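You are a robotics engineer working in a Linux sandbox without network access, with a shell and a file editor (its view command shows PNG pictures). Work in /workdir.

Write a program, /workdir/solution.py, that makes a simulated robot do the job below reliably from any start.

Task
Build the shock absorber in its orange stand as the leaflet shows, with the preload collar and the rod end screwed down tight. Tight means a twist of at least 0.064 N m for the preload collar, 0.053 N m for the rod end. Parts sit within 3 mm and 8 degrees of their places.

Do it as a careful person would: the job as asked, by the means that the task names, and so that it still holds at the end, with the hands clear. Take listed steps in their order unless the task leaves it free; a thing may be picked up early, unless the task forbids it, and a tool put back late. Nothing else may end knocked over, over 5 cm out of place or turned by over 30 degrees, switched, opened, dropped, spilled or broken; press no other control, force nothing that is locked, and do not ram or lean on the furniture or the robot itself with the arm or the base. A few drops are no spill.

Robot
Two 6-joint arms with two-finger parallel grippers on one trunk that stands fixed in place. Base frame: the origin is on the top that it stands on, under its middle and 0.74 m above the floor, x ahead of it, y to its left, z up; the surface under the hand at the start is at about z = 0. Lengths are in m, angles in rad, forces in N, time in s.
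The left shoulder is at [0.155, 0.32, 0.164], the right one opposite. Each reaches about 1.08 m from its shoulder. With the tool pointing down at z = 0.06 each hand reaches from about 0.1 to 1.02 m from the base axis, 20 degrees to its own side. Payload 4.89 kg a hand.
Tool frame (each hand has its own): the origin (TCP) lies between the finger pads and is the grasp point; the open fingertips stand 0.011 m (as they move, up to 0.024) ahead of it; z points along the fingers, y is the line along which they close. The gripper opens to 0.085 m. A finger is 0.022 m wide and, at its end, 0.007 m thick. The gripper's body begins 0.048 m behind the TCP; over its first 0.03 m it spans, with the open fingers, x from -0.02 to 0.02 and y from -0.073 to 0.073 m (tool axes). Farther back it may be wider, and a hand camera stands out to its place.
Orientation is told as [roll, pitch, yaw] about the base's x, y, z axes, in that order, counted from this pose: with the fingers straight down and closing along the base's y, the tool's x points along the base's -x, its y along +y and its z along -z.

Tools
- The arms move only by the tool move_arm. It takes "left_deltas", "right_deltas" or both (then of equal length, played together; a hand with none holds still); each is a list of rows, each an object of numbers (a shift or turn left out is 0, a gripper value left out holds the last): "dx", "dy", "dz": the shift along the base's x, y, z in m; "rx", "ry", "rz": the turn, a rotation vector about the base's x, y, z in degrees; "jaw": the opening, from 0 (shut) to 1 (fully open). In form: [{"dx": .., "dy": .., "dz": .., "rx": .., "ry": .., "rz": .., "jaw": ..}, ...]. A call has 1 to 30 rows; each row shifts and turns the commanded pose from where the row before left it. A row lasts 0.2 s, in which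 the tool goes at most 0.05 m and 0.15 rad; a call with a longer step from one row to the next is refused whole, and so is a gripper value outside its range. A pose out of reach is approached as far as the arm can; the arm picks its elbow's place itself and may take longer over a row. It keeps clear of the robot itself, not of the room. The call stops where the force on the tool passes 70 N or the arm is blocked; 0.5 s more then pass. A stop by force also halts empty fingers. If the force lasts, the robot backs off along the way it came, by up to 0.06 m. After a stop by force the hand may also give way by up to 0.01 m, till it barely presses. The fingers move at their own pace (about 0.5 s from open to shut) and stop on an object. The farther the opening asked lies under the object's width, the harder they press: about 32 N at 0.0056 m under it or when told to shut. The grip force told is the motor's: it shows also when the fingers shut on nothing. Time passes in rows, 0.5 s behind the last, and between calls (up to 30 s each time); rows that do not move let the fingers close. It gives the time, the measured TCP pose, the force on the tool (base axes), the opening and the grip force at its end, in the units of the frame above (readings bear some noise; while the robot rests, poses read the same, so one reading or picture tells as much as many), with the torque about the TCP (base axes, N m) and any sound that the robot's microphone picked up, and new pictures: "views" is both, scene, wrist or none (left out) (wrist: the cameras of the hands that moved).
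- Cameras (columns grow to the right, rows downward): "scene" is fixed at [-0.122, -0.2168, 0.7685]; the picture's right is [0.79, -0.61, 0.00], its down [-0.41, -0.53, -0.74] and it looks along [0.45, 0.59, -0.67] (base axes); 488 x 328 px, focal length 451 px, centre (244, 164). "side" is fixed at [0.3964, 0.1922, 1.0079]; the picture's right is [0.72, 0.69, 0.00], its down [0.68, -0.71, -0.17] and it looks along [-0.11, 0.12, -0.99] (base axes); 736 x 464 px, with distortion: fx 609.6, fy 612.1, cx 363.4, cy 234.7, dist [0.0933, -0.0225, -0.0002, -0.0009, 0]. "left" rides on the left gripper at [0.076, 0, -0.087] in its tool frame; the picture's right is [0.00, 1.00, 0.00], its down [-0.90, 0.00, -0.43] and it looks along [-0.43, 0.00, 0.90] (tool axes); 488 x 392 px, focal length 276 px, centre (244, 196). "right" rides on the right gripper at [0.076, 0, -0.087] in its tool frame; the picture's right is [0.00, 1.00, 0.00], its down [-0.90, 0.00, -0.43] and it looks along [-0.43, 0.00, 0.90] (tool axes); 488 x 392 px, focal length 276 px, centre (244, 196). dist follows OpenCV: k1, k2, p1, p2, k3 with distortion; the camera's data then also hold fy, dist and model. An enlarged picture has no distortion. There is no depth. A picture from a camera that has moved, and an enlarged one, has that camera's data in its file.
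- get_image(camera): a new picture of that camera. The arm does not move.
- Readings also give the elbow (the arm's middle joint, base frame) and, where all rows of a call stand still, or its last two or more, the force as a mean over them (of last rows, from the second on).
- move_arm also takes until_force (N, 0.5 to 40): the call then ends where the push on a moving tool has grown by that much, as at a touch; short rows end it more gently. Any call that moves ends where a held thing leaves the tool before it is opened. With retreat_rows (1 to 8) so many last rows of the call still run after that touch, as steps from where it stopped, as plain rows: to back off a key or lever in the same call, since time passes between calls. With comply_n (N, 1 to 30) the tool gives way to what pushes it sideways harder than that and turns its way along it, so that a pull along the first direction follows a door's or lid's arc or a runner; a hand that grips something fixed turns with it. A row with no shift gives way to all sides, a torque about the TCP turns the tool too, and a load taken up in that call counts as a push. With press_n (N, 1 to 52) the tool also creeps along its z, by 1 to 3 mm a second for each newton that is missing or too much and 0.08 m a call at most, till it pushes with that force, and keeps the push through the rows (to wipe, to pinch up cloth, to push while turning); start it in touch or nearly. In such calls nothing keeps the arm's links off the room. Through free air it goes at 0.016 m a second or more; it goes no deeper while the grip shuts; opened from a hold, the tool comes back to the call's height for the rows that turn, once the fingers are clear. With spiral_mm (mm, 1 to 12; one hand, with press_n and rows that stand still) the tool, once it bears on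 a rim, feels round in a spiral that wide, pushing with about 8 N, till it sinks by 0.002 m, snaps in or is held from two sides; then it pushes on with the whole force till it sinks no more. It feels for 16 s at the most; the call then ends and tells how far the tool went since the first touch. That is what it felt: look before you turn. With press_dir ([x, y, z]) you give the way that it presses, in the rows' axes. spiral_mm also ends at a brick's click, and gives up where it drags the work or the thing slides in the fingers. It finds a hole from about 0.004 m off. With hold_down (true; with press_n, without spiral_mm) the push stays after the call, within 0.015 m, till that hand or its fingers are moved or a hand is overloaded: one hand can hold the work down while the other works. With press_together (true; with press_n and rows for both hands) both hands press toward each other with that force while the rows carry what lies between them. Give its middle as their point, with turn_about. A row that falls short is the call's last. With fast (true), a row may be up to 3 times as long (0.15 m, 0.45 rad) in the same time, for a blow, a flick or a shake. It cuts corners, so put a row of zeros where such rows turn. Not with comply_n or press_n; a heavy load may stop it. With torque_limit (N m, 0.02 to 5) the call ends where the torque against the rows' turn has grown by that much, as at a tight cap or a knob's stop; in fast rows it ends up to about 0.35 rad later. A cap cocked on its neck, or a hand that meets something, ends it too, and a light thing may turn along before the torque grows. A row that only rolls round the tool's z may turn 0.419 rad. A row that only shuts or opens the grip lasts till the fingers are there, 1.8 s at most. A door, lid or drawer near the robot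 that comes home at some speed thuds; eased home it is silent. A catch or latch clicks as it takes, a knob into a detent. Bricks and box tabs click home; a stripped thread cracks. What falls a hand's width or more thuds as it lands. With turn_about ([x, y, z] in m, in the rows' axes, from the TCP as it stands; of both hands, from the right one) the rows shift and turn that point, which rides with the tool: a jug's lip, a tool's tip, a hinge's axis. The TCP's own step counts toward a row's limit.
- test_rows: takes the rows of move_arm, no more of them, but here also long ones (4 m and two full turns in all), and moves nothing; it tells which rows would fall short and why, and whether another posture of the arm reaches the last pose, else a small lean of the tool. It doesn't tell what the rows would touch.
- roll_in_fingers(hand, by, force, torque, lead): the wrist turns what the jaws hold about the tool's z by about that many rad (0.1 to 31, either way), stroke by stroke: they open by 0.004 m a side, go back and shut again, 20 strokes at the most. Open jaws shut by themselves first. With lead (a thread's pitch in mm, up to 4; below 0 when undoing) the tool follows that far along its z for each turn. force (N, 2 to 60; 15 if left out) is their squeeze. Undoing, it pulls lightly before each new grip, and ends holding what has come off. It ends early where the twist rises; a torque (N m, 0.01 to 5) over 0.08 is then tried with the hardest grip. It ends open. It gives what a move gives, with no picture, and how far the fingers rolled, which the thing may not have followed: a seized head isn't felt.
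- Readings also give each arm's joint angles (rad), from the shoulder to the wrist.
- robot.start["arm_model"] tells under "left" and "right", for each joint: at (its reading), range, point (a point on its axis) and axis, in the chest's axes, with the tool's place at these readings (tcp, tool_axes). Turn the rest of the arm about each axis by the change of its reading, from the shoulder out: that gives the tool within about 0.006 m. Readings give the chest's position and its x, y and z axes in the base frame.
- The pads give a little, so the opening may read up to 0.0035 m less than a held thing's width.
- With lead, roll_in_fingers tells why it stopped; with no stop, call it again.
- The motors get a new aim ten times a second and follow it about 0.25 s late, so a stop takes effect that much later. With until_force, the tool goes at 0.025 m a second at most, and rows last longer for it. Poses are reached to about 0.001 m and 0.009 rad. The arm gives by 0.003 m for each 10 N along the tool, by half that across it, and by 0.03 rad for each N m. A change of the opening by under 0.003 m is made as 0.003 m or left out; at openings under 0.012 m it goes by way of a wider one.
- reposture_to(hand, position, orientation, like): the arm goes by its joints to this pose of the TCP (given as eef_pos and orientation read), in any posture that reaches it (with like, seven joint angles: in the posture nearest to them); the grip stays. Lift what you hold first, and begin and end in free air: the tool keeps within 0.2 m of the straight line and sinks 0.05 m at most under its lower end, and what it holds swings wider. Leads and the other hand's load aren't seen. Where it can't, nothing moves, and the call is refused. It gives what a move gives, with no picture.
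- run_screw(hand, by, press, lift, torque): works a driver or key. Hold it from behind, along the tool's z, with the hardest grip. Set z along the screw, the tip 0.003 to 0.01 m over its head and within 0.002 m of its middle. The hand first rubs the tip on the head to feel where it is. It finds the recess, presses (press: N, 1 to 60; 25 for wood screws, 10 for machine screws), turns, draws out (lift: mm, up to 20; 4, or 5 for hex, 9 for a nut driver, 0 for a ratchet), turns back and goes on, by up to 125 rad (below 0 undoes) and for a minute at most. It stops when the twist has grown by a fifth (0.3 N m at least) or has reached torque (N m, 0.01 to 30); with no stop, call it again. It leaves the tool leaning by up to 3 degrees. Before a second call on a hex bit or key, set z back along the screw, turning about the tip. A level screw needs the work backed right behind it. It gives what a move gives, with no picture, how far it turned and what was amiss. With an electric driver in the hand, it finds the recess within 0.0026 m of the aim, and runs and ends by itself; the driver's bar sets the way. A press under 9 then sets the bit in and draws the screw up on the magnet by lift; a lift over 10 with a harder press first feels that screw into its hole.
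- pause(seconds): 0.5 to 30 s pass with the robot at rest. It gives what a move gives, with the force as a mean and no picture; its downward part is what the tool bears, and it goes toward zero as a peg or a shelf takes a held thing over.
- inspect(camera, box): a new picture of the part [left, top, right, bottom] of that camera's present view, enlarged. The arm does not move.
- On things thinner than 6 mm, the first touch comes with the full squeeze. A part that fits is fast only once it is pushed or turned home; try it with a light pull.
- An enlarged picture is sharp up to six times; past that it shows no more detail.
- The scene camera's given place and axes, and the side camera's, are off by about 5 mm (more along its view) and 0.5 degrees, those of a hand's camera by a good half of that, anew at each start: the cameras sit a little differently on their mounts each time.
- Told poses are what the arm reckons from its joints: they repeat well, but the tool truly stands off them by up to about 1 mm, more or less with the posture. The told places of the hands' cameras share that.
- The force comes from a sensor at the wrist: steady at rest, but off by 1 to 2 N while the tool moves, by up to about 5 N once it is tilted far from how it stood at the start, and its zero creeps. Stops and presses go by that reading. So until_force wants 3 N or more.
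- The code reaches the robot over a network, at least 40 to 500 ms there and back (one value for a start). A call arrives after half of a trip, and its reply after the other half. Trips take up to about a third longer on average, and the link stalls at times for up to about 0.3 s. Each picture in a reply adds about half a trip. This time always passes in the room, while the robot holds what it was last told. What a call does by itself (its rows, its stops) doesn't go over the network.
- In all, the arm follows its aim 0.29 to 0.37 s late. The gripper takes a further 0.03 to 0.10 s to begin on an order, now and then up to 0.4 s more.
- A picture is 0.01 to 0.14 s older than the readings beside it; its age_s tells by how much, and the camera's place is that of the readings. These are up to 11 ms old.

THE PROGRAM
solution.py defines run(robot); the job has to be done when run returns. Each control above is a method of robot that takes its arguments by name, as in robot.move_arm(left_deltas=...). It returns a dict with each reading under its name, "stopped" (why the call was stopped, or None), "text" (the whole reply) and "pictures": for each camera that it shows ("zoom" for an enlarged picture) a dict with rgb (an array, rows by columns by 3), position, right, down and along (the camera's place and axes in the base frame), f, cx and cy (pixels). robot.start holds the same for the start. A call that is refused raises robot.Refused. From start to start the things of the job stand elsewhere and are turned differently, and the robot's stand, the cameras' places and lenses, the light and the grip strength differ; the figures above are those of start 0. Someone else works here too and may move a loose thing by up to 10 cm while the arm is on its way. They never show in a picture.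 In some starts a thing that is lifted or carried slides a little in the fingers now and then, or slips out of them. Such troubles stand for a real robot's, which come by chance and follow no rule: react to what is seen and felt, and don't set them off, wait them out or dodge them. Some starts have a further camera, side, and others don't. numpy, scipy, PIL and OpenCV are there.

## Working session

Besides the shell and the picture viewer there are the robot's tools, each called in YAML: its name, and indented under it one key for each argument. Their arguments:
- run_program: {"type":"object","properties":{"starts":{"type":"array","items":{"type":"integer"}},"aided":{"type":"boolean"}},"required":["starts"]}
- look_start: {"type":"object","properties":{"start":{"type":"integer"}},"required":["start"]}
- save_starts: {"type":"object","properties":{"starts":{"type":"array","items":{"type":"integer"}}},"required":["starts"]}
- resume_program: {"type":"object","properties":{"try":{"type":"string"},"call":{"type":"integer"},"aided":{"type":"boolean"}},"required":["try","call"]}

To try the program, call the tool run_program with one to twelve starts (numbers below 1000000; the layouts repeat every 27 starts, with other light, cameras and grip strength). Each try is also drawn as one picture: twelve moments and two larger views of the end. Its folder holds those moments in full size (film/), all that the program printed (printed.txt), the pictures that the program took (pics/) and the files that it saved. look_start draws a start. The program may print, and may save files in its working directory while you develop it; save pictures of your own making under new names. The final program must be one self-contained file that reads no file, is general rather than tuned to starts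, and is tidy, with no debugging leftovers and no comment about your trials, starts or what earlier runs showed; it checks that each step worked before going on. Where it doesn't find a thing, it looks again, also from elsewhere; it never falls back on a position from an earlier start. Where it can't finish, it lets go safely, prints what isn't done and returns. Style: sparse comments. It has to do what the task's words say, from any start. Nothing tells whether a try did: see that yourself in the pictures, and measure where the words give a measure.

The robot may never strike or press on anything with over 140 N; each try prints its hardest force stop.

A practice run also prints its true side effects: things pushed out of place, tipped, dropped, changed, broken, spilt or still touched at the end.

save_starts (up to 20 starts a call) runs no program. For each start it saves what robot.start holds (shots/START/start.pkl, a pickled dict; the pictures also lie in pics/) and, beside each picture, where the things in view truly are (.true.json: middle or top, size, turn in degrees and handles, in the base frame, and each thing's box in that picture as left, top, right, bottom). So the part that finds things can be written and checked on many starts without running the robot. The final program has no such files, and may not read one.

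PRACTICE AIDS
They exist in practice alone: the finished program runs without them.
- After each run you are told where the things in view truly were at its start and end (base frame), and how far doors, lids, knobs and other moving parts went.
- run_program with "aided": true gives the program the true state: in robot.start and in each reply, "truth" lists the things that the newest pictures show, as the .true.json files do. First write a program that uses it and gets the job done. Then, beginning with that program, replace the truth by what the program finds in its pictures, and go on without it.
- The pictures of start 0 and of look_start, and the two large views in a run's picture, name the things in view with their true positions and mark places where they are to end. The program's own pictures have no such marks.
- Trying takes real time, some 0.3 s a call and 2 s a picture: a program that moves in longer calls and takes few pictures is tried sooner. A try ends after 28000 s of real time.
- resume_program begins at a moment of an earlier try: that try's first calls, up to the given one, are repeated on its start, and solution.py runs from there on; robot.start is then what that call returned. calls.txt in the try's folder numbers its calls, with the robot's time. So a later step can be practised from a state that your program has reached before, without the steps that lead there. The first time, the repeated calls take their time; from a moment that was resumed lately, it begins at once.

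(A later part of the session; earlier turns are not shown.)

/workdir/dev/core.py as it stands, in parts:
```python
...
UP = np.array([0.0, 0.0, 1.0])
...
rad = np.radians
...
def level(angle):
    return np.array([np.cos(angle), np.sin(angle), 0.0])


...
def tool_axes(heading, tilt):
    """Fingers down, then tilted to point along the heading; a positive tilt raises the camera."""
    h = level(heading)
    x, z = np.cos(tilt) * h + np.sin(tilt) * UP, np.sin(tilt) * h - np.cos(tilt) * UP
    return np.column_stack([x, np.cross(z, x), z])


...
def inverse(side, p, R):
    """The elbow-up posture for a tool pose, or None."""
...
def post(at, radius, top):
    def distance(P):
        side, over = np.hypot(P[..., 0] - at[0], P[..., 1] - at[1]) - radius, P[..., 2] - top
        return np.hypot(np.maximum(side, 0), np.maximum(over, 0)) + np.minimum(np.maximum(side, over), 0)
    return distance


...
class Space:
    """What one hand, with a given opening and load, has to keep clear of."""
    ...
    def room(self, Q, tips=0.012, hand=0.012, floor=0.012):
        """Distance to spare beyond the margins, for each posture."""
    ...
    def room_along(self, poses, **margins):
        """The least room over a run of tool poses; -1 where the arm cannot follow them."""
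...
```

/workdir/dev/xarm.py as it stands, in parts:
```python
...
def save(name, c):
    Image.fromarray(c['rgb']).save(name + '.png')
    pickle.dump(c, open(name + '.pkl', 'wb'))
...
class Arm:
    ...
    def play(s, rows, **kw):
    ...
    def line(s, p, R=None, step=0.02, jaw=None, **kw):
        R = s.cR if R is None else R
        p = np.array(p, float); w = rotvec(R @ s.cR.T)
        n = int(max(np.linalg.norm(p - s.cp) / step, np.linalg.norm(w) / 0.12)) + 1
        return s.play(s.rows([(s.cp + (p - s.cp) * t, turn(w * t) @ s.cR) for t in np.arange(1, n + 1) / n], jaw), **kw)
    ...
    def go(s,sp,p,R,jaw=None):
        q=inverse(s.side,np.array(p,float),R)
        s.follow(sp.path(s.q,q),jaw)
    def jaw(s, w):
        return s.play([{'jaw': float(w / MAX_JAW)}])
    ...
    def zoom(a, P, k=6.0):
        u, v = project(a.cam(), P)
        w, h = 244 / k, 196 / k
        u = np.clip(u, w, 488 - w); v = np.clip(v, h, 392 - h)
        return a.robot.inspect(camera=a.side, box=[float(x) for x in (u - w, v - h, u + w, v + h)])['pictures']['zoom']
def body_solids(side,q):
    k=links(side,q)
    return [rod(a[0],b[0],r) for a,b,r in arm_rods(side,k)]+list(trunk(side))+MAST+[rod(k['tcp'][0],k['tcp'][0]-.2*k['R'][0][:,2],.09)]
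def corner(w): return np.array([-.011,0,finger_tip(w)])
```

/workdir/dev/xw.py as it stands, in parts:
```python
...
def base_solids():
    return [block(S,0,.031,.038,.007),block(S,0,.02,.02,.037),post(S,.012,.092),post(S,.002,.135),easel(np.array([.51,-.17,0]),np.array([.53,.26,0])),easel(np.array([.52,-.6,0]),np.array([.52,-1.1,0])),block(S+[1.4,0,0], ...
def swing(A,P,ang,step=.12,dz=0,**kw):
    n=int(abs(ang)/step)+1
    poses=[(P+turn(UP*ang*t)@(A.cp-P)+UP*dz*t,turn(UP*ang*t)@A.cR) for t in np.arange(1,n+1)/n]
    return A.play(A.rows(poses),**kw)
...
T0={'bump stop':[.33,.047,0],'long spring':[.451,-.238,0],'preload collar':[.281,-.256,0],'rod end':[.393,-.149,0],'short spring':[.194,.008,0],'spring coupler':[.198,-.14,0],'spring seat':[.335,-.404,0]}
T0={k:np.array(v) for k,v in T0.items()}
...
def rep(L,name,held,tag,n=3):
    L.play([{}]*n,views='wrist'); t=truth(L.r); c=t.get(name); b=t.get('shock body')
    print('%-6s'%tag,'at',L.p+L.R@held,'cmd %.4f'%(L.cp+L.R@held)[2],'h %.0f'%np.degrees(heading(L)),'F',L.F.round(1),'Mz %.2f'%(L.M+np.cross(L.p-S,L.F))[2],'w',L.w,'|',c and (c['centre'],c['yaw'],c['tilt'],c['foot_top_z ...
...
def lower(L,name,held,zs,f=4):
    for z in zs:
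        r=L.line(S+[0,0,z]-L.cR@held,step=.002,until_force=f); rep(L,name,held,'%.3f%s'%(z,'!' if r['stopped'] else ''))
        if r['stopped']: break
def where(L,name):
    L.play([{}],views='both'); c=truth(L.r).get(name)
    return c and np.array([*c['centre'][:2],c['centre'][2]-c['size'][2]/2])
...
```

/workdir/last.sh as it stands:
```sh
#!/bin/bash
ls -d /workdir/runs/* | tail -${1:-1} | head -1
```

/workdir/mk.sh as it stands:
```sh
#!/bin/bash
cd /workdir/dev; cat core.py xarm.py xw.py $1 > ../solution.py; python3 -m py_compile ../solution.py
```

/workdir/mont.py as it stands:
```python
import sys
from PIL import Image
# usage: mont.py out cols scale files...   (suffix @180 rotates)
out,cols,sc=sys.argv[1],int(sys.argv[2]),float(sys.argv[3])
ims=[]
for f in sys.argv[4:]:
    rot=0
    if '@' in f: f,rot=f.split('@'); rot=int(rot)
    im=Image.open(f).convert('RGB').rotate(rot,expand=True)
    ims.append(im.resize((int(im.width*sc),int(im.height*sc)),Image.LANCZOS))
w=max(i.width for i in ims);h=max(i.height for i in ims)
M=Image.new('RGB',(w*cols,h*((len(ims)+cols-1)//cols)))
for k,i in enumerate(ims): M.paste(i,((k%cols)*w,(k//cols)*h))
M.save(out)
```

run_program:
  starts: [18]
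  aided: true

```text
start 18: the program ran to its end; ended at 391 s after 218 calls; force stops 0; side effects: none; picture: runs/014_start18/film.png
truly, at the start (base frame, m): short spring middle [0.194, 0.008, 0.009], turned 167.0 degrees; spring coupler middle [0.198, -0.14, 0.007], turned -76.0 degrees; bump stop middle [0.33, 0.047, 0.007], turned -139.0 degrees; long spring middle [0.451, -0.238, 0.023], turned -110.0 degrees; spring seat middle [0.335, -0.404, 0.006], turned -38.0 degrees; preload collar middle [0.281, -0.256, 0.006], turned 68.0 degrees; rod end middle [0.393, -0.149, 0.005], turned 29.0 degrees; shock body middle [0.3, -0.13, 0.075], turned -90.0 degrees; leaflet middle [0.618, 0.044, 0.133], turned -93.0 degrees; gearbox cover middle [0.375, -0.578, 0.016], turned -87.0 degrees; peg stand middle [0.36, -0.32, 0.009], turned -90.0 degrees; skate bearing middle [0.276, -0.538, 0.017], turned -90.0 degrees; leaflet middle [0.619, -0.82, 0.133], turned -90.0 degrees
truly, at the end (base frame, m): short spring middle [0.3, -0.13, 0.058], turned 168.0 degrees; spring coupler middle [0.3, -0.13, 0.07], turned -97.0 degrees; bump stop middle [0.301, -0.13, 0.099], turned -141.0 degrees; long spring middle [0.3, -0.13, 0.096], turned -101.0 degrees; spring seat middle [0.3, -0.13, 0.122], turned -38.0 degrees; preload collar middle [0.3, -0.13, 0.047], turned 62.0 degrees; rod end middle [0.393, -0.149, 0.005], turned 29.0 degrees; shock body middle [0.3, -0.13, 0.075], turned -91.0 degrees; peg stand middle [0.36, -0.32, 0.009], turned -90.0 degrees; leaflet middle [0.618, 0.044, 0.133], turned -93.0 degrees; skate bearing middle [0.276, -0.538, 0.017], turned -90.0 degrees; skate bearing middle [0.234, -0.538, 0.017], turned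 -90.0 degrees
w 0.0266 | ([0.392, -0.241, 0.023], -102.0, 0, [0.0, 0.046]) body ([0.3, -0.13, 0.075], -91.0, 0) 
over   at [ 0.2999 -0.1299  0.1406] cmd 0.1400 h -130 F [ 0.8 -0.7 -0.9] Mz -0.15 w 0.0266 | ([0.3, -0.13, 0.164], -102.0, 0, [0.141, 0.187]) body ([0.3, -0.13, 0.075], -91.0, 0) 
0.110  at [ 0.3004 -0.1298  0.1105] cmd 0.1100 h -130 F [ 0.8 -0.4 -1.5] Mz -0.11 w 0.0266 | ([0.3, -0.13, 0.134], -102.0, 0, [0.111, 0.157]) body ([0.3, -0.13, 0.075], -91.0, 0) 
0.080  at [ 0.3001 -0.1295  0.0802] cmd 0.0800 h -130 F [ 0.6 -0.  -1.4] Mz -0.07 w 0.0266 | ([0.3, -0.13, 0.103], -102.0, 0, [0.08, 0.126]) body ([0.3, -0.13, 0.075], -91.0, 0) 
0.060! at [ 0.2998 -0.1301  0.0732] cmd 0.0732 h -130 F [ 0.6 -0.4 -0.4] Mz -0.09 w 0.0266 | ([0.299, -0.13, 0.096], -102.0, 0, [0.073, 0.119]) body ([0.3, -0.13, 0.075], -91.0, 0) 
open   at [ 0.2998 -0.1301  0.0732] cmd 0.0732 h -130 F [ 0.4 -0.6 -1.3] Mz -0.07 w 0.0366 | ([0.299, -0.13, 0.096], -102.0, 0, [0.073, 0.119]) body ([0.3, -0.13, 0.075], -91.0, 0) 
up     at [ 0.2996 -0.1299  0.1494] cmd 0.1500 h -130 F [ 1.2 -1.4 -1.1] Mz -0.25 w 0.0366 | ([0.299, -0.13, 0.096], -102.0, 0, [0.073, 0.119]) body ([0.3, -0.13, 0.075], -91.0, 0) 
spring seat
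spring seat seen [ 0.335 -0.404  0.   ] 0 t 362.6
grip   at [ 0.335  -0.4039  0.    ] cmd 0.0001 h -130 F [ 1.1 -0.6 -0.7] Mz 0.12 w 0.0285 | ([0.335, -0.404, 0.006], -38.0, 0, [0.0, 0.012]) body ([0.3, -0.13, 0.075], -91.0, 0) 
over   at [ 0.3    -0.1296  0.1397] cmd 0.1400 h -130 F [ 0.8 -0.7 -0.8] Mz -0.12 w 0.0285 | ([0.3, -0.129, 0.146], -38.0, 0, [0.14, 0.152]) body ([0.3, -0.13, 0.075], -91.0, 0) 
0.130  at [ 0.3    -0.1295  0.1294] cmd 0.1300 h -130 F [ 0.9 -1.  -0.8] Mz -0.14 w 0.0285 | ([0.3, -0.129, 0.136], -38.0, 0, [0.129, 0.142]) body ([0.3, -0.13, 0.075], -91.0, 0) 
0.120  at [ 0.3    -0.1298  0.1201] cmd 0.1200 h -130 F [ 1.3 -1.  -1. ] Mz -0.15 w 0.0285 | ([0.3, -0.129, 0.126], -38.0, 0, [0.12, 0.132]) body ([0.3, -0.13, 0.075], -91.0, 0) 
0.105! at [ 0.3001 -0.1299  0.1155] cmd 0.1155 h -130 F [ 0.8 -1.  -0.3] Mz -0.15 w 0.0285 | ([0.3, -0.13, 0.122], -38.0, 0, [0.115, 0.128]) body ([0.3, -0.13, 0.075], -91.0, 0) 
open   at [ 0.3001 -0.1299  0.1155] cmd 0.1155 h -130 F [ 0.8 -0.9 -0.7] Mz -0.13 w 0.0385 | ([0.3, -0.13, 0.122], -38.0, 0, [0.116, 0.128]) body ([0.3, -0.13, 0.075], -91.0, 0) 
up     at [ 0.2997 -0.1301  0.1499] cmd 0.1500 h -130 F [ 1.  -0.3 -1.2] Mz -0.14 w 0.0385 | ([0.3, -0.13, 0.122], -38.0, 0, [0.116, 0.128]) body ([0.3, -0.13, 0.075], -91.0, 0)
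```

```bash
cd /workdir; cat $(./last.sh)/printed.txt | cut -c1-200 | sed 's/body.*//'
```

```text
preload collar seen [ 0.281 -0.256  0.   ] 0 t 9.8
grip   at [ 0.2812 -0.2562 -0.0012] cmd -0.0007 h -130 F [ 0.2 -0.4 -0.8] Mz -0.01 w 0.0296 | ([0.281, -0.257, 0.007], 66.0, 1, [0.0, 0.013]) 
over   at [ 0.2997 -0.13    0.1402] cmd 0.1400 h -130 F [ 0.2 -0.1 -0.8] Mz -0.04 w 0.0296 | ([0.3, -0.13, 0.148], 66.0, 1, [0.141, 0.154]) 
0.090  at [ 0.3004 -0.1302  0.0903] cmd 0.0900 h -130 F [ 0.2 -0.4 -0.8] Mz -0.06 w 0.0296 | ([0.3, -0.131, 0.098], 63.0, 0, [0.092, 0.104]) 
0.050  at [ 0.3001 -0.1303  0.0506] cmd 0.0500 h -130 F [ 0.3 -0.1 -1.3] Mz -0.07 w 0.0296 | ([0.3, -0.131, 0.058], 63.0, 0, [0.052, 0.064]) 
0.040! at [ 0.3002 -0.1298  0.0431] cmd 0.0431 h -130 F [-0.1 -0.4 -0.3] Mz -0.04 w 0.0296 | ([0.3, -0.131, 0.051], 63.0, 1, [0.044, 0.057]) 
turn   at [ 0.299  -0.1307  0.0427] cmd 0.0426 h 50 F [-2.7 -1.1 -0.6] Mz 0.04 w 0.0296 | ([0.301, -0.13, 0.05], -117.0, 1, [0.044, 0.057]) 
open   at [ 0.2998 -0.1301  0.0425] cmd 0.0426 h 50 F [ 0.4  0.6 -0.1] Mz 0.03 w 0.0389 | ([0.3, -0.13, 0.05], -117.0, 0, [0.044, 0.056]) 
turn   at [ 0.2993 -0.1303  0.0433] cmd 0.0430 h 50 F [-1.6 -0.4  0.4] Mz 0.13 w 0.0296 | ([0.3, -0.13, 0.05], 63.0, 0, [0.043, 0.056]) 
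open   at [ 0.2993 -0.1303  0.0433] cmd 0.0430 h 50 F [ 1.4 -0.2 -0.1] Mz 0.14 w 0.0389 | ([0.3, -0.13, 0.05], 63.0, 0, [0.043, 0.056]) 
turn   at [ 0.2993 -0.1303  0.0427] cmd 0.0425 h 50 F [-0.6 -0.   0.2] Mz 0.10 w 0.0296 | ([0.3, -0.13, 0.049], -117.0, 0, [0.043, 0.055]) 
open   at [ 0.2999 -0.1296  0.0427] cmd 0.0425 h 50 F [0.4 0.  0. ] Mz 0.08 w 0.0389 | ([0.3, -0.13, 0.049], -117.0, 0, [0.043, 0.055]) 
turn   at [ 0.299  -0.1301  0.0423] cmd 0.0420 h 50 F [0.8 1.  0.2] Mz 0.01 w 0.0296 | ([0.3, -0.13, 0.049], 63.0, 0, [0.042, 0.055]) 
open   at [ 0.2998 -0.1295  0.0423] cmd 0.0420 h 50 F [0.4 1.4 0.4] Mz -0.00 w 0.0389 | ([0.3, -0.13, 0.049], 63.0, 0, [0.042, 0.055]) 
turn   at [ 0.2992 -0.1304  0.0415] cmd 0.0415 h 50 F [-0.   0.8 -0.1] Mz 0.09 w 0.0296 | ([0.3, -0.13, 0.048], -117.0, 0, [0.042, 0.055]) 
open   at [ 0.3    -0.13    0.0414] cmd 0.0415 h 50 F [ 0.8  0.3 -0.2] Mz 0.08 w 0.0389 | ([0.3, -0.13, 0.048], -117.0, 0, [0.042, 0.054]) 
turn   at [ 0.2994 -0.1299  0.0415] cmd 0.0410 h 50 F [-1.5 -0.4  0.6] Mz 0.05 w 0.0296 | ([0.3, -0.13, 0.048], 63.0, 0, [0.041, 0.054]) 
open   at [ 0.2994 -0.1299  0.0414] cmd 0.0410 h 50 F [0.9 0.5 0.4] Mz 0.05 w 0.0389 | ([0.3, -0.13, 0.048], 63.0, 0, [0.041, 0.054]) 
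turn   at [ 0.2994 -0.1301  0.0412] cmd 0.0405 h 50 F [-1.6 -0.5 -0.3] Mz 0.07 w 0.0296 | ([0.3, -0.13, 0.047], -116.0, 1, [0.041, 0.054]) 
open   at [ 0.2994 -0.1301  0.0412] cmd 0.0405 h 50 F [ 0.6  0.2 -0.2] Mz 0.05 w 0.0389 | ([0.3, -0.13, 0.047], -116.0, 0, [0.041, 0.053]) 
turn   at [ 0.2991 -0.1302  0.0401] cmd 0.0400 h 50 F [-1.7 -0.7  0.3] Mz 0.15 w 0.0296 | ([0.3, -0.13, 0.047], 63.0, 0, [0.04, 0.053]) 
open   at [ 0.299  -0.1302  0.04  ] cmd 0.0400 h 50 F [0.8 0.3 0. ] Mz 0.06 w 0.0389 | ([0.3, -0.13, 0.047], 64.0, 0, [0.04, 0.053]) 
turn   at [ 0.2996 -0.1298  0.04  ] cmd 0.0400 h 50 F [-0.2  0.8 -0.1] Mz 0.17 w 0.0296 | ([0.3, -0.13, 0.047], 59.0, 0, [0.041, 0.053]) 
open   at [ 0.2999 -0.13    0.0404] cmd 0.0400 h 50 F [1.  1.  0.3] Mz 0.04 w 0.0389 | ([0.3, -0.13, 0.047], 61.0, 0, [0.04, 0.053]) 
up     at [ 0.2996 -0.13    0.1499] cmd 0.1500 h -130 F [ 0.7 -0.2 -1.4] Mz -0.11 w 0.0389 | ([0.3, -0.13, 0.047], 61.0, 0, [0.04, 0.053]) 
short spring
short spring seen [0.194 0.008 0.   ] 0 t 201.3
grip   at [0.194 0.008 0.   ] cmd -0.0000 h -130 F [ 0.6 -0.1 -1.3] Mz -0.13 w 0.0263 | ([0.194, 0.008, 0.009], 167.0, 1, [0.0, 0.018]) 
over   at [ 0.2998 -0.1302  0.1402] cmd 0.1400 h -130 F [ 0.3 -0.2 -1.2] Mz -0.05 w 0.0263 | ([0.3, -0.131, 0.149], 167.0, 1, [0.14, 0.159]) 
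0.090  at [ 0.3002 -0.1304  0.0898] cmd 0.0900 h -130 F [ 0.7 -0.3 -1.5] Mz -0.09 w 0.0263 | ([0.301, -0.131, 0.099], 167.0, 1, [0.09, 0.108]) 
0.060  at [ 0.3003 -0.1303  0.0605] cmd 0.0600 h -130 F [ 1.3 -0.1 -1. ] Mz -0.12 w 0.0263 | ([0.301, -0.131, 0.07], 167.0, 1, [0.06, 0.079]) 
0.040! at [ 0.2995 -0.1304  0.0494] cmd 0.0492 h -130 F [ 0.5 -0.2 -0.7] Mz -0.10 w 0.0263 | ([0.3, -0.131, 0.059], 167.0, 1, [0.049, 0.068]) 
open   at [ 0.2996 -0.1304  0.0493] cmd 0.0492 h -130 F [ 0.4 -0.4 -1. ] Mz -0.08 w 0.0366 | ([0.3, -0.131, 0.058], 167.0, 0, [0.049, 0.067]) 
up     at [ 0.2995 -0.1305  0.1502] cmd 0.1500 h -130 F [ 1.  -0.7 -1.4] Mz -0.15 w 0.0366 | ([0.3, -0.131, 0.058], 167.0, 0, [0.049, 0.067]) 
spring coupler
spring coupler seen [ 0.198  -0.14    0.0005] 0 t 239.1
grip   at [ 0.198  -0.14   -0.0001] cmd 0.0001 h -110 F [ 1.4  0.3 -0.6] Mz -0.16 w 0.0278 | ([0.198, -0.14, 0.007], -76.0, 0, [0.0, 0.013]) 
over   at [ 0.2997 -0.1301  0.14  ] cmd 0.1400 h -130 F [ 0.7 -0.4 -1.1] Mz -0.11 w 0.0278 | ([0.3, -0.129, 0.148], -96.0, 0, [0.141, 0.155]) 
0.090  at [ 0.2999 -0.1306  0.0896] cmd 0.0900 h -130 F [ 0.5 -0.5 -0.7] Mz -0.12 w 0.0278 | ([0.301, -0.129, 0.097], -96.0, 0, [0.091, 0.104]) 
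0.070  at [ 0.2997 -0.1303  0.0702] cmd 0.0700 h -130 F [ 0.9 -0.5 -1. ] Mz -0.11 w 0.0278 | ([0.3, -0.129, 0.078], -96.0, 0, [0.071, 0.085]) 
0.055! at [ 0.2997 -0.1307  0.0626] cmd 0.0625 h -130 F [ 1.5 -0.8 -0.5] Mz -0.16 w 0.0278 | ([0.3, -0.13, 0.07], -96.0, 0, [0.064, 0.077]) 
open   at [ 0.2997 -0.1307  0.0626] cmd 0.0625 h -130 F [ 1.5 -0.8 -0.9] Mz -0.15 w 0.0381 | ([0.3, -0.13, 0.07], -96.0, 0, [0.064, 0.077]) 
up     at [ 0.3003 -0.1299  0.1502] cmd 0.1500 h -130 F [ 1.   0.1 -1.5] Mz -0.09 w 0.0381 | ([0.3, -0.13, 0.07], -96.0, 0, [0.064, 0.077]) 
bump stop
bump stop seen [0.33   0.047  0.0005] 0 t 275.2
grip   at [ 0.3298  0.0471 -0.    ] cmd 0.0003 h -130 F [ 1.2 -0.3 -1.1] Mz -0.33 w 0.0115 | ([0.33, 0.047, 0.007], -139.0, 1, [0.001, 0.014]) 
over   at [ 0.3001 -0.1296  0.1399] cmd 0.1400 h -130 F [ 0.6  0.  -1.6] Mz -0.07 w 0.0115 | ([0.3, -0.13, 0.147], -140.0, 0, [0.141, 0.154]) 
0.130  at [ 0.3001 -0.1296  0.1303] cmd 0.1300 h -130 F [ 1.  -0.3 -1.7] Mz -0.11 w 0.0129 | ([0.3, -0.13, 0.138], -141.0, 0, [0.131, 0.144]) 
0.120  at [ 0.3003 -0.1297  0.1197] cmd 0.1200 h -130 F [ 1.1 -0.8 -0.9] Mz -0.14 w 0.0129 | ([0.3, -0.13, 0.127], -141.0, 0, [0.121, 0.134]) 
0.100  at [ 0.3004 -0.1299  0.1   ] cmd 0.1000 h -130 F [ 1.1 -0.  -1. ] Mz -0.09 w 0.0129 | ([0.301, -0.13, 0.107], -141.0, 0, [0.101, 0.114]) 
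0.085! at [ 0.3004 -0.13    0.0913] cmd 0.0913 h -130 F [ 0.6  0.1 -0.8] Mz -0.08 w 0.0129 | ([0.301, -0.13, 0.099], -141.0, 0, [0.092, 0.105]) 
open   at [ 0.3004 -0.13    0.0913] cmd 0.0913 h -130 F [ 0.7 -0.  -1.1] Mz -0.08 w 0.0233 | ([0.301, -0.13, 0.099], -141.0, 0, [0.092, 0.105]) 
up     at [ 0.2991 -0.1296  0.1502] cmd 0.1500 h -130 F [ 0.7 -0.8 -0.9] Mz -0.12 w 0.0233 | ([0.301, -0.13, 0.099], -141.0, 0, [0.092, 0.105]) 
long spring
long spring seen [ 0.451 -0.238  0.   ] 0 t 311.0
grip   at [ 0.4509 -0.238   0.    ] cmd -0.0005 h -130 F [ 1.1 -0.8 -1. ] Mz -0.15 w 0.0192 | ([0.392, -0.241, 0.023], -102.0, 0, [0.0, 0.046]) 
over   at [ 0.2998 -0.1298  0.1405] cmd 0.1400 h -130 F [ 1.2 -1.  -0.4] Mz -0.17 w 0.0192 | ([0.392, -0.241, 0.023], -102.0, 0, [0.0, 0.046]) 
long spring seen [ 0.392 -0.241  0.   ] 0 t 326.9
grip   at [ 0.3919 -0.241  -0.0002] cmd -0.0001 h -130 F [ 0.4 -0.8 -0.7] Mz -0.15 w 0.0266 | ([0.392, -0.241, 0.023], -102.0, 0, [0.0, 0.046]) 
over   at [ 0.2999 -0.1299  0.1406] cmd 0.1400 h -130 F [ 0.8 -0.7 -0.9] Mz -0.15 w 0.0266 | ([0.3, -0.13, 0.164], -102.0, 0, [0.141, 0.187]) 
0.110  at [ 0.3004 -0.1298  0.1105] cmd 0.1100 h -130 F [ 0.8 -0.4 -1.5] Mz -0.11 w 0.0266 | ([0.3, -0.13, 0.134], -102.0, 0, [0.111, 0.157]) 
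0.080  at [ 0.3001 -0.1295  0.0802] cmd 0.0800 h -130 F [ 0.6 -0.  -1.4] Mz -0.07 w 0.0266 | ([0.3, -0.13, 0.103], -102.0, 0, [0.08, 0.126]) 
0.060! at [ 0.2998 -0.1301  0.0732] cmd 0.0732 h -130 F [ 0.6 -0.4 -0.4] Mz -0.09 w 0.0266 | ([0.299, -0.13, 0.096], -102.0, 0, [0.073, 0.119]) 
open   at [ 0.2998 -0.1301  0.0732] cmd 0.0732 h -130 F [ 0.4 -0.6 -1.3] Mz -0.07 w 0.0366 | ([0.299, -0.13, 0.096], -102.0, 0, [0.073, 0.119]) 
up     at [ 0.2996 -0.1299  0.1494] cmd 0.1500 h -130 F [ 1.2 -1.4 -1.1] Mz -0.25 w 0.0366 | ([0.299, -0.13, 0.096], -102.0, 0, [0.073, 0.119]) 
spring seat
spring seat seen [ 0.335 -0.404  0.   ] 0 t 362.6
grip   at [ 0.335  -0.4039  0.    ] cmd 0.0001 h -130 F [ 1.1 -0.6 -0.7] Mz 0.12 w 0.0285 | ([0.335, -0.404, 0.006], -38.0, 0, [0.0, 0.012]) 
over   at [ 0.3    -0.1296  0.1397] cmd 0.1400 h -130 F [ 0.8 -0.7 -0.8] Mz -0.12 w 0.0285 | ([0.3, -0.129, 0.146], -38.0, 0, [0.14, 0.152]) 
0.130  at [ 0.3    -0.1295  0.1294] cmd 0.1300 h -130 F [ 0.9 -1.  -0.8] Mz -0.14 w 0.0285 | ([0.3, -0.129, 0.136], -38.0, 0, [0.129, 0.142]) 
0.120  at [ 0.3    -0.1298  0.1201] cmd 0.1200 h -130 F [ 1.3 -1.  -1. ] Mz -0.15 w 0.0285 | ([0.3, -0.129, 0.126], -38.0, 0, [0.12, 0.132]) 
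0.105! at [ 0.3001 -0.1299  0.1155] cmd 0.1155 h -130 F [ 0.8 -1.  -0.3] Mz -0.15 w 0.0285 | ([0.3, -0.13, 0.122], -38.0, 0, [0.115, 0.128]) 
open   at [ 0.3001 -0.1299  0.1155] cmd 0.1155 h -130 F [ 0.8 -0.9 -0.7] Mz -0.13 w 0.0385 | ([0.3, -0.13, 0.122], -38.0, 0, [0.116, 0.128]) 
up     at [ 0.2997 -0.1301  0.1499] cmd 0.1500 h -130 F [ 1.  -0.3 -1.2] Mz -0.14 w 0.0385 | ([0.3, -0.13, 0.122], -38.0, 0, [0.116, 0.128]) 
```

```bash
cd /workdir; cat > dev/e10.py <<'EOF'
def run(robot):
    L,Rr=Arm(robot,'left'),Arm(robot,'right')
    P=T0['rod end']
    sp=Space('left',.03,base_solids()+[post(S,.015,.13)],body_solids('right',Rr.q))
    L.line(L.cp+[0,0,.03])
    for h,t,n in ((-151,38.6,'a'),(29,38.6,'b'),(119,-25,'c'),(-61,-25,'d'),(-151,-25,'e'),(29,-25,'f')):
        R=tool_axes(rad(h),rad(t)); p=P+[0,0,.02]-R@corner(.03)
        if t<0: p=P+[0,0,.04]-level(rad(h))*(-.0)
        q=inverse('left',p,R)
        print(n,q if q is None else sp.room(np.array([q])))
        if q is None or sp.room(np.array([q]))[0]<0: continue
        L.go(sp,p,R,jaw=.05); L.play([{}]*2)
        save('re_'+n,L.zoom(P+[0,0,.005],6))
    for h,n in ((-180,'g'),(-90,'h'),(90,'i'),(0,'j')):
        R=tool_axes(rad(h),rad(-45)); p=S+[0,0,.155]
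        q=inverse('left',p,R)
        print(n,q if q is None else sp.room(np.array([q])))
        if q is None or sp.room(np.array([q]))[0]<-.006: continue
        L.go(sp,p,R,jaw=.085); L.play([{}]*2)
        save('re_'+n,L.zoom(S+[0,0,.13],6)); save('re_'+n+'2',L.zoom(S+[0,0,.08],2))
EOF
./mk.sh e10.py; tail -2 runs/014_start18/calls.txt
```

```text
217 391.0 s move_arm
218 391.1 s inspect
```

resume_program:
  try: "014_start18"
  call: 217
  aided: true

```text
start 18: the program ran to its end; ended at 403 s after 7 calls; force stops 0; side effects: none; picture: runs/015_start18/film.png
truly, at the start (base frame, m): short spring middle [0.194, 0.008, 0.009], turned 167.0 degrees; spring coupler middle [0.198, -0.14, 0.007], turned -76.0 degrees; bump stop middle [0.33, 0.047, 0.007], turned -139.0 degrees; long spring middle [0.451, -0.238, 0.023], turned -110.0 degrees; spring seat middle [0.335, -0.404, 0.006], turned -38.0 degrees; preload collar middle [0.281, -0.256, 0.006], turned 68.0 degrees; rod end middle [0.393, -0.149, 0.005], turned 29.0 degrees; shock body middle [0.3, -0.13, 0.075], turned -90.0 degrees; leaflet middle [0.618, 0.044, 0.133], turned -93.0 degrees; gearbox cover middle [0.375, -0.578, 0.016], turned -87.0 degrees; peg stand middle [0.36, -0.32, 0.009], turned -90.0 degrees; skate bearing middle [0.276, -0.538, 0.017], turned -90.0 degrees; leaflet middle [0.619, -0.82, 0.133], turned -90.0 degrees
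truly, at the end (base frame, m): short spring middle [0.3, -0.13, 0.058], turned 168.0 degrees; spring coupler middle [0.3, -0.13, 0.07], turned -97.0 degrees; bump stop middle [0.301, -0.13, 0.099], turned -141.0 degrees; long spring middle [0.3, -0.13, 0.096], turned -101.0 degrees; spring seat middle [0.3, -0.13, 0.122], turned -38.0 degrees; preload collar middle [0.3, -0.13, 0.047], turned 62.0 degrees; rod end middle [0.393, -0.149, 0.005], turned 29.0 degrees; shock body middle [0.3, -0.13, 0.075], turned -91.0 degrees; peg stand middle [0.36, -0.32, 0.009], turned -90.0 degrees; leaflet middle [0.618, 0.044, 0.133], turned -93.0 degrees; skate bearing middle [0.276, -0.538, 0.017], turned -90.0 degrees; skate bearing middle [0.234, -0.538, 0.017], turned -90.0 degrees; gearbox cover middle [0.375, -0.578, 0.016], turned -87.0 degrees
a [0.0084]
b [-0.0191]
c [-0.008]
d None
e [-0.004]
f [0.0027]
g [-0.0083]
h [-0.0083]
i [-0.0083]
j [-0.0083]
```

```bash
cd /workdir; R=$(./last.sh); python3 mont.py m.png 4 0.8 $(for f in $R/re_*.png; do echo $f@180; done); ls $R/re_*.png
```

```text
/workdir/runs/015_start18/re_a.png
/workdir/runs/015_start18/re_f.png
```

View /workdir/m.png

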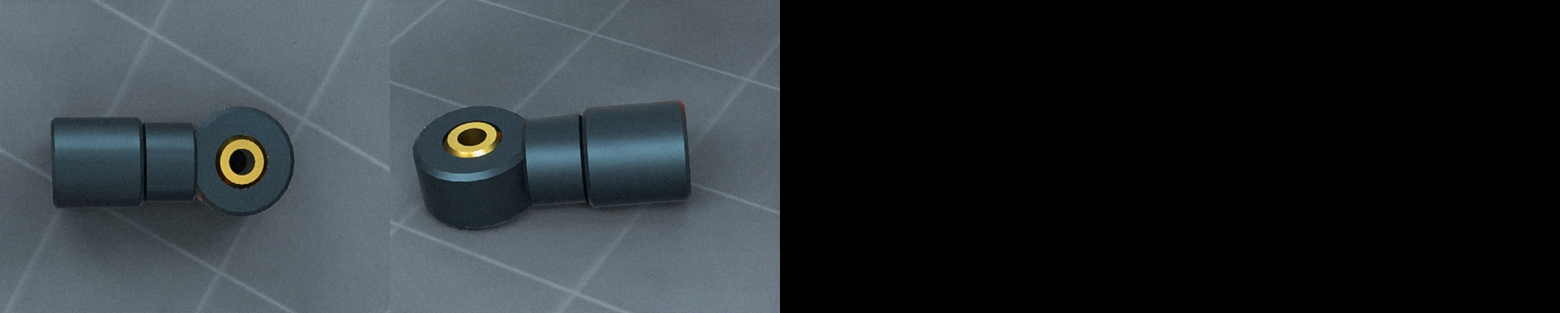

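```bash
cd /workdir; cat > dev/e11.py <<'EOF'
def run(robot):
    L,Rr=Arm(robot,'left'),Arm(robot,'right')
    name='rod end'
    sp=Space('left',.02,base_solids()+[post(S,.015,.13)],body_solids('right',Rr.q))
    L.line(L.cp+[0,0,.03])
    d=level(rad(119)); P=T0[name]
    mouth=P+.0135*d+[0,0,.0057]
    R=tool_axes(rad(119),rad(55)); p=P+.006*d+[0,0,.001]-R@corner(.0096)
    print(sp.room_along([(p+z*UP,R) for z in (0,.01,.02,.03,.05)],tips=.001,hand=.003,floor=-.01))
    L.go(sp,p+[0,0,.04],R,jaw=.02); print(where(L,name))
    L.line(p+[0,0,.006]); L.line(p,step=.002,until_force=4); L.play([{}]*2)
    save('r_low',L.zoom(P,6))
    held=L.R.T@(mouth-L.p)
    ax=L.R.T@(-d*np.cos(rad(5))-UP*np.sin(rad(5)))
    print('held',held,ax)
    L.jaw(0); rep(L,name,held,'grip')
    L.line(L.cp+[0,0,.05]); rep(L,name,held,'lift');save('r_held',L.zoom(L.p+L.R@(held+.012*ax),6))
    R=tool_axes(rad(0),rad(-40)); print(R@ax)
    L.go(sp,S+[0,0,.17]-R@held,R)
    L.line(S+[0,0,.14]-R@held,R); rep(L,name,held,'over'); save('r_over',L.zoom(S+[0,0,.143],5))
    lower(L,name,held,(.134,.12))
    save('r_on',L.zoom(S+[0,0,.14],5))
    for i in range(4):
        swing(L,S,rad(-45),dz=-.0007/8); rep(L,name,held,'turn')
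    L.jaw(.02); rep(L,name,held,'open'); save('r_open',L.zoom(S+[0,0,.14],5))
    L.line(L.cp-.05*L.R[:,2]); rep(L,name,held,'away'); save('r_away',L.zoom(S+[0,0,.14],6));save('r_away2',L.zoom(S+[0,0,.08],2))
EOF
./mk.sh e11.py
```

```text
(no output)
```

resume_program:
  try: "014_start18"
  call: 217
  aided: true

```text
start 18: the program ran to its end; ended at 434 s after 36 calls; force stops 0; side effects: none; picture: runs/016_start18/film.png
truly, at the start (base frame, m): short spring middle [0.194, 0.008, 0.009], turned 167.0 degrees; spring coupler middle [0.198, -0.14, 0.007], turned -76.0 degrees; bump stop middle [0.33, 0.047, 0.007], turned -139.0 degrees; long spring middle [0.451, -0.238, 0.023], turned -110.0 degrees; spring seat middle [0.335, -0.404, 0.006], turned -38.0 degrees; preload collar middle [0.281, -0.256, 0.006], turned 68.0 degrees; rod end middle [0.393, -0.149, 0.005], turned 29.0 degrees; shock body middle [0.3, -0.13, 0.075], turned -90.0 degrees; leaflet middle [0.618, 0.044, 0.133], turned -93.0 degrees; gearbox cover middle [0.375, -0.578, 0.016], turned -87.0 degrees; peg stand middle [0.36, -0.32, 0.009], turned -90.0 degrees; skate bearing middle [0.276, -0.538, 0.017], turned -90.0 degrees; leaflet middle [0.619, -0.82, 0.133], turned -90.0 degrees
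truly, at the end (base frame, m): short spring middle [0.3, -0.13, 0.058], turned 167.0 degrees; spring coupler middle [0.299, -0.13, 0.07], turned -97.0 degrees; bump stop middle [0.3, -0.13, 0.099], turned -141.0 degrees; long spring middle [0.3, -0.129, 0.096], turned -102.0 degrees; spring seat middle [0.3, -0.13, 0.122], turned -38.0 degrees; preload collar middle [0.3, -0.13, 0.047], turned 61.0 degrees; rod end middle [0.3, -0.13, 0.145], turned -138.0 degrees; shock body middle [0.3, -0.13, 0.075], turned -91.0 degrees; peg stand middle [0.36, -0.32, 0.009], turned -90.0 degrees; leaflet middle [0.618, 0.044, 0.133], turned -93.0 degrees; skate bearing middle [0.276, -0.538, 0.017], turned -90.0 degrees; skate bearing middle [0.234, -0.538, 0.017], turned -90.0 degrees
] Mz -0.11 w 0.0115 | ([0.394, -0.149, 0.055], 30.0, 95, [0.048, 0.061]) body ([0.3, -0.13, 0.075], -91.0, 0) 
[ 0.0021 -0.0039  1.    ]
over   at [ 0.3    -0.1297  0.1403] cmd 0.1400 h -0 F [ 0.8 -0.3 -0.4] Mz -0.08 w 0.0115 | ([0.302, -0.13, 0.154], -89.0, 1, [0.14, 0.168]) body ([0.3, -0.13, 0.075], -91.0, 0) 
0.134  at [ 0.3    -0.1297  0.1341] cmd 0.1340 h -0 F [ 0.2 -0.6 -0.9] Mz -0.11 w 0.0115 | ([0.302, -0.13, 0.148], -89.0, 1, [0.134, 0.161]) body ([0.3, -0.13, 0.075], -91.0, 0) 
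0.120! at [ 0.3002 -0.13    0.1317] cmd 0.1317 h -0 F [-0.5 -0.6  0.1] Mz -0.09 w 0.0115 | ([0.301, -0.13, 0.145], -89.0, 1, [0.132, 0.159]) body ([0.301, -0.13, 0.075], -91.0, 1) 
turn   at [ 0.3001 -0.1302  0.1317] cmd 0.1316 h -45 F [-0.1 -0.2 -0.4] Mz -0.02 w 0.0115 | ([0.301, -0.131, 0.145], -134.0, 1, [0.132, 0.159]) body ([0.3, -0.13, 0.075], -92.0, 1) 
STOP t 423.1 p [ 0.3108 -0.1466  0.1504] F [ 0.1 -0.7 -0.5] M [0.09 0.18 0.  ] w 0.0115 g 21.8  ['left hand out of reach, approached as far as the arm can: row 1 (row 1: joint 6 at its end (1 is at the shoulder); short by 0.001 m and 0.07 rad)']
turn   at [ 0.2976 -0.1314  0.1318] cmd 0.1319 h -46 F [ 0.1 -0.7 -0.2] Mz 0.00 w 0.0115 | ([0.299, -0.132, 0.145], -136.0, 1, [0.132, 0.159]) body ([0.3, -0.131, 0.075], -92.0, 1) 
STOP t 425.3 p [ 0.3103 -0.1474  0.1502] F [ 0.4  0.  -0.3] M [0.02 0.16 0.05] w 0.0115 g 22.1  ['left hand out of reach, approached as far as the arm can: row 1 (row 1: joint 6 at its end (1 is at the shoulder); short by 0.001 m and 0.105 rad)']
turn   at [ 0.2973 -0.132   0.1317] cmd 0.1317 h -47 F [ 0.4 -0.3 -0.2] Mz 0.02 w 0.0115 | ([0.298, -0.133, 0.145], -137.0, 2, [0.132, 0.159]) body ([0.299, -0.131, 0.075], -92.0, 2) 
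STOP t 427.4 p [ 0.3093 -0.1479  0.1503] F [0.3 0.2 0.1] M [-0.03  0.12  0.02] w 0.0115 g 21.7  ['left hand out of reach, approached as far as the arm can: row 1 (row 1: joint 6 at its end (1 is at the shoulder); short by 0.001 m and 0.105 rad)']
turn   at [ 0.2964 -0.1323  0.1318] cmd 0.1317 h -47 F [0.5 0.1 0.3] Mz 0.03 w 0.0115 | ([0.297, -0.133, 0.145], -138.0, 2, [0.132, 0.159]) body ([0.299, -0.131, 0.075], -91.0, 2) 
open   at [ 0.2965 -0.1323  0.1317] cmd 0.1317 h -47 F [ 0.5 -0.1 -0. ] Mz 0.01 w 0.0207 | ([0.3, -0.13, 0.145], -138.0, 0, [0.132, 0.159]) body ([0.3, -0.13, 0.075], -91.0, 0) 
away   at [ 0.3165 -0.1575  0.17  ] cmd 0.1701 h -47 F [ 0.4  0.3 -0.4] Mz 0.07 w 0.0207 | ([0.3, -0.13, 0.145], -138.0, 0, [0.132, 0.159]) body ([0.3, -0.13, 0.075], -91.0, 0)
```

```bash
cd /workdir; R=$(./last.sh); cut -c1-220 $R/printed.txt; python3 mont.py m.png 4 0.8 $(for f in low held over on open away away2; do echo $R/r_$f.png; done)
```

```text
-0.005080912850077578
[ 0.393  -0.149  -0.0085]
held [-0.0036 -0.      0.0272] [-0.6412  0.0039 -0.7674]
grip   at [ 0.3865 -0.1371  0.0057] cmd 0.0050 h 119 F [ 0.3 -0.6 -0.2] Mz -0.03 w 0.0115 | ([0.394, -0.149, 0.005], 30.0, 95, [-0.001, 0.012]) body ([0.3, -0.13, 0.075], -91.0, 0) 
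lift   at [ 0.3868 -0.1375  0.0547] cmd 0.0550 h 119 F [-0.2 -0.4 -1. ] Mz -0.11 w 0.0115 | ([0.394, -0.149, 0.055], 30.0, 95, [0.048, 0.061]) body ([0.3, -0.13, 0.075], -91.0, 0) 
[ 0.0021 -0.0039  1.    ]
over   at [ 0.3    -0.1297  0.1403] cmd 0.1400 h -0 F [ 0.8 -0.3 -0.4] Mz -0.08 w 0.0115 | ([0.302, -0.13, 0.154], -89.0, 1, [0.14, 0.168]) body ([0.3, -0.13, 0.075], -91.0, 0) 
0.134  at [ 0.3    -0.1297  0.1341] cmd 0.1340 h -0 F [ 0.2 -0.6 -0.9] Mz -0.11 w 0.0115 | ([0.302, -0.13, 0.148], -89.0, 1, [0.134, 0.161]) body ([0.3, -0.13, 0.075], -91.0, 0) 
0.120! at [ 0.3002 -0.13    0.1317] cmd 0.1317 h -0 F [-0.5 -0.6  0.1] Mz -0.09 w 0.0115 | ([0.301, -0.13, 0.145], -89.0, 1, [0.132, 0.159]) body ([0.301, -0.13, 0.075], -91.0, 1) 
turn   at [ 0.3001 -0.1302  0.1317] cmd 0.1316 h -45 F [-0.1 -0.2 -0.4] Mz -0.02 w 0.0115 | ([0.301, -0.131, 0.145], -134.0, 1, [0.132, 0.159]) body ([0.3, -0.13, 0.075], -92.0, 1) 
STOP t 423.1 p [ 0.3108 -0.1466  0.1504] F [ 0.1 -0.7 -0.5] M [0.09 0.18 0.  ] w 0.0115 g 21.8  ['left hand out of reach, approached as far as the arm can: row 1 (row 1: joint 6 at its end (1 is at the shoulder); short b
turn   at [ 0.2976 -0.1314  0.1318] cmd 0.1319 h -46 F [ 0.1 -0.7 -0.2] Mz 0.00 w 0.0115 | ([0.299, -0.132, 0.145], -136.0, 1, [0.132, 0.159]) body ([0.3, -0.131, 0.075], -92.0, 1) 
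STOP t 425.3 p [ 0.3103 -0.1474  0.1502] F [ 0.4  0.  -0.3] M [0.02 0.16 0.05] w 0.0115 g 22.1  ['left hand out of reach, approached as far as the arm can: row 1 (row 1: joint 6 at its end (1 is at the shoulder); short b
turn   at [ 0.2973 -0.132   0.1317] cmd 0.1317 h -47 F [ 0.4 -0.3 -0.2] Mz 0.02 w 0.0115 | ([0.298, -0.133, 0.145], -137.0, 2, [0.132, 0.159]) body ([0.299, -0.131, 0.075], -92.0, 2) 
STOP t 427.4 p [ 0.3093 -0.1479  0.1503] F [0.3 0.2 0.1] M [-0.03  0.12  0.02] w 0.0115 g 21.7  ['left hand out of reach, approached as far as the arm can: row 1 (row 1: joint 6 at its end (1 is at the shoulder); short b
turn   at [ 0.2964 -0.1323  0.1318] cmd 0.1317 h -47 F [0.5 0.1 0.3] Mz 0.03 w 0.0115 | ([0.297, -0.133, 0.145], -138.0, 2, [0.132, 0.159]) body ([0.299, -0.131, 0.075], -91.0, 2) 
open   at [ 0.2965 -0.1323  0.1317] cmd 0.1317 h -47 F [ 0.5 -0.1 -0. ] Mz 0.01 w 0.0207 | ([0.3, -0.13, 0.145], -138.0, 0, [0.132, 0.159]) body ([0.3, -0.13, 0.075], -91.0, 0) 
away   at [ 0.3165 -0.1575  0.17  ] cmd 0.1701 h -47 F [ 0.4  0.3 -0.4] Mz 0.07 w 0.0207 | ([0.3, -0.13, 0.145], -138.0, 0, [0.132, 0.159]) body ([0.3, -0.13, 0.075], -91.0, 0) 
```

View /workdir/m.png

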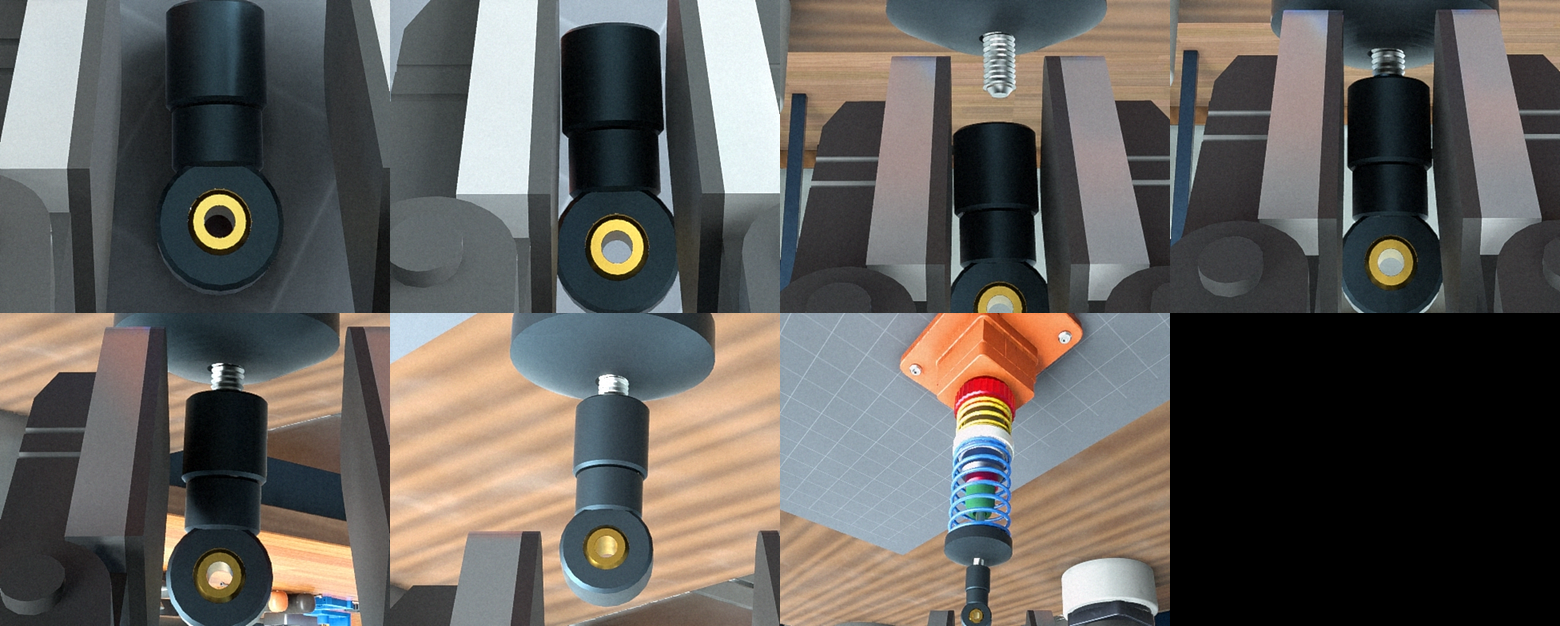

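```bash
cd /workdir; cat > dev/e12.py <<'EOF'
def run(robot):
    L,Rr=Arm(robot,'left'),Arm(robot,'right')
    name='rod end'; held=np.array([0,0,.0236])
    sp=Space('left',.02,base_solids()+[post(S,.015,.13),post(S,.006,.16)],body_solids('right',Rr.q))
    R=tool_axes(rad(-138),0)
    L.line(L.cp+[0,0,.03])
    L.go(sp,S+[0,0,.18]-R@held,R,jaw=.022); print(L.q)
    z=.15
    L.line(S+[0,0,z]-R@held,R,step=.003,until_force=4); rep(L,name,held,'down'); save('v0',L.zoom(S+[0,0,.145],5))
    for k in range(13):
        L.jaw(0); rep(L,name,held,'shut')
        if k==0: save('v1',L.zoom(S+[0,0,.145],5))
        r=swing(L,S,rad(-180),step=.12,dz=-.00035,torque_limit=.1); z-=.00035; print(L.M,L.r['t']); rep(L,name,held,'turn'); print(L.M)
        L.jaw(.022); rep(L,name,held,'open'); print(L.M)
        if r['stopped']: break
        swing(L,S,rad(180),step=.14)
    L.line(L.cp+[0,0,.02]); rep(L,name,held,'up'); save('v2',L.zoom(S+[0,0,.14],5))
EOF
./mk.sh e12.py; tail -3 runs/016_start18/calls.txt
```

```text
251 433.8 s move_arm
252 433.9 s inspect
253 434.1 s inspect
```

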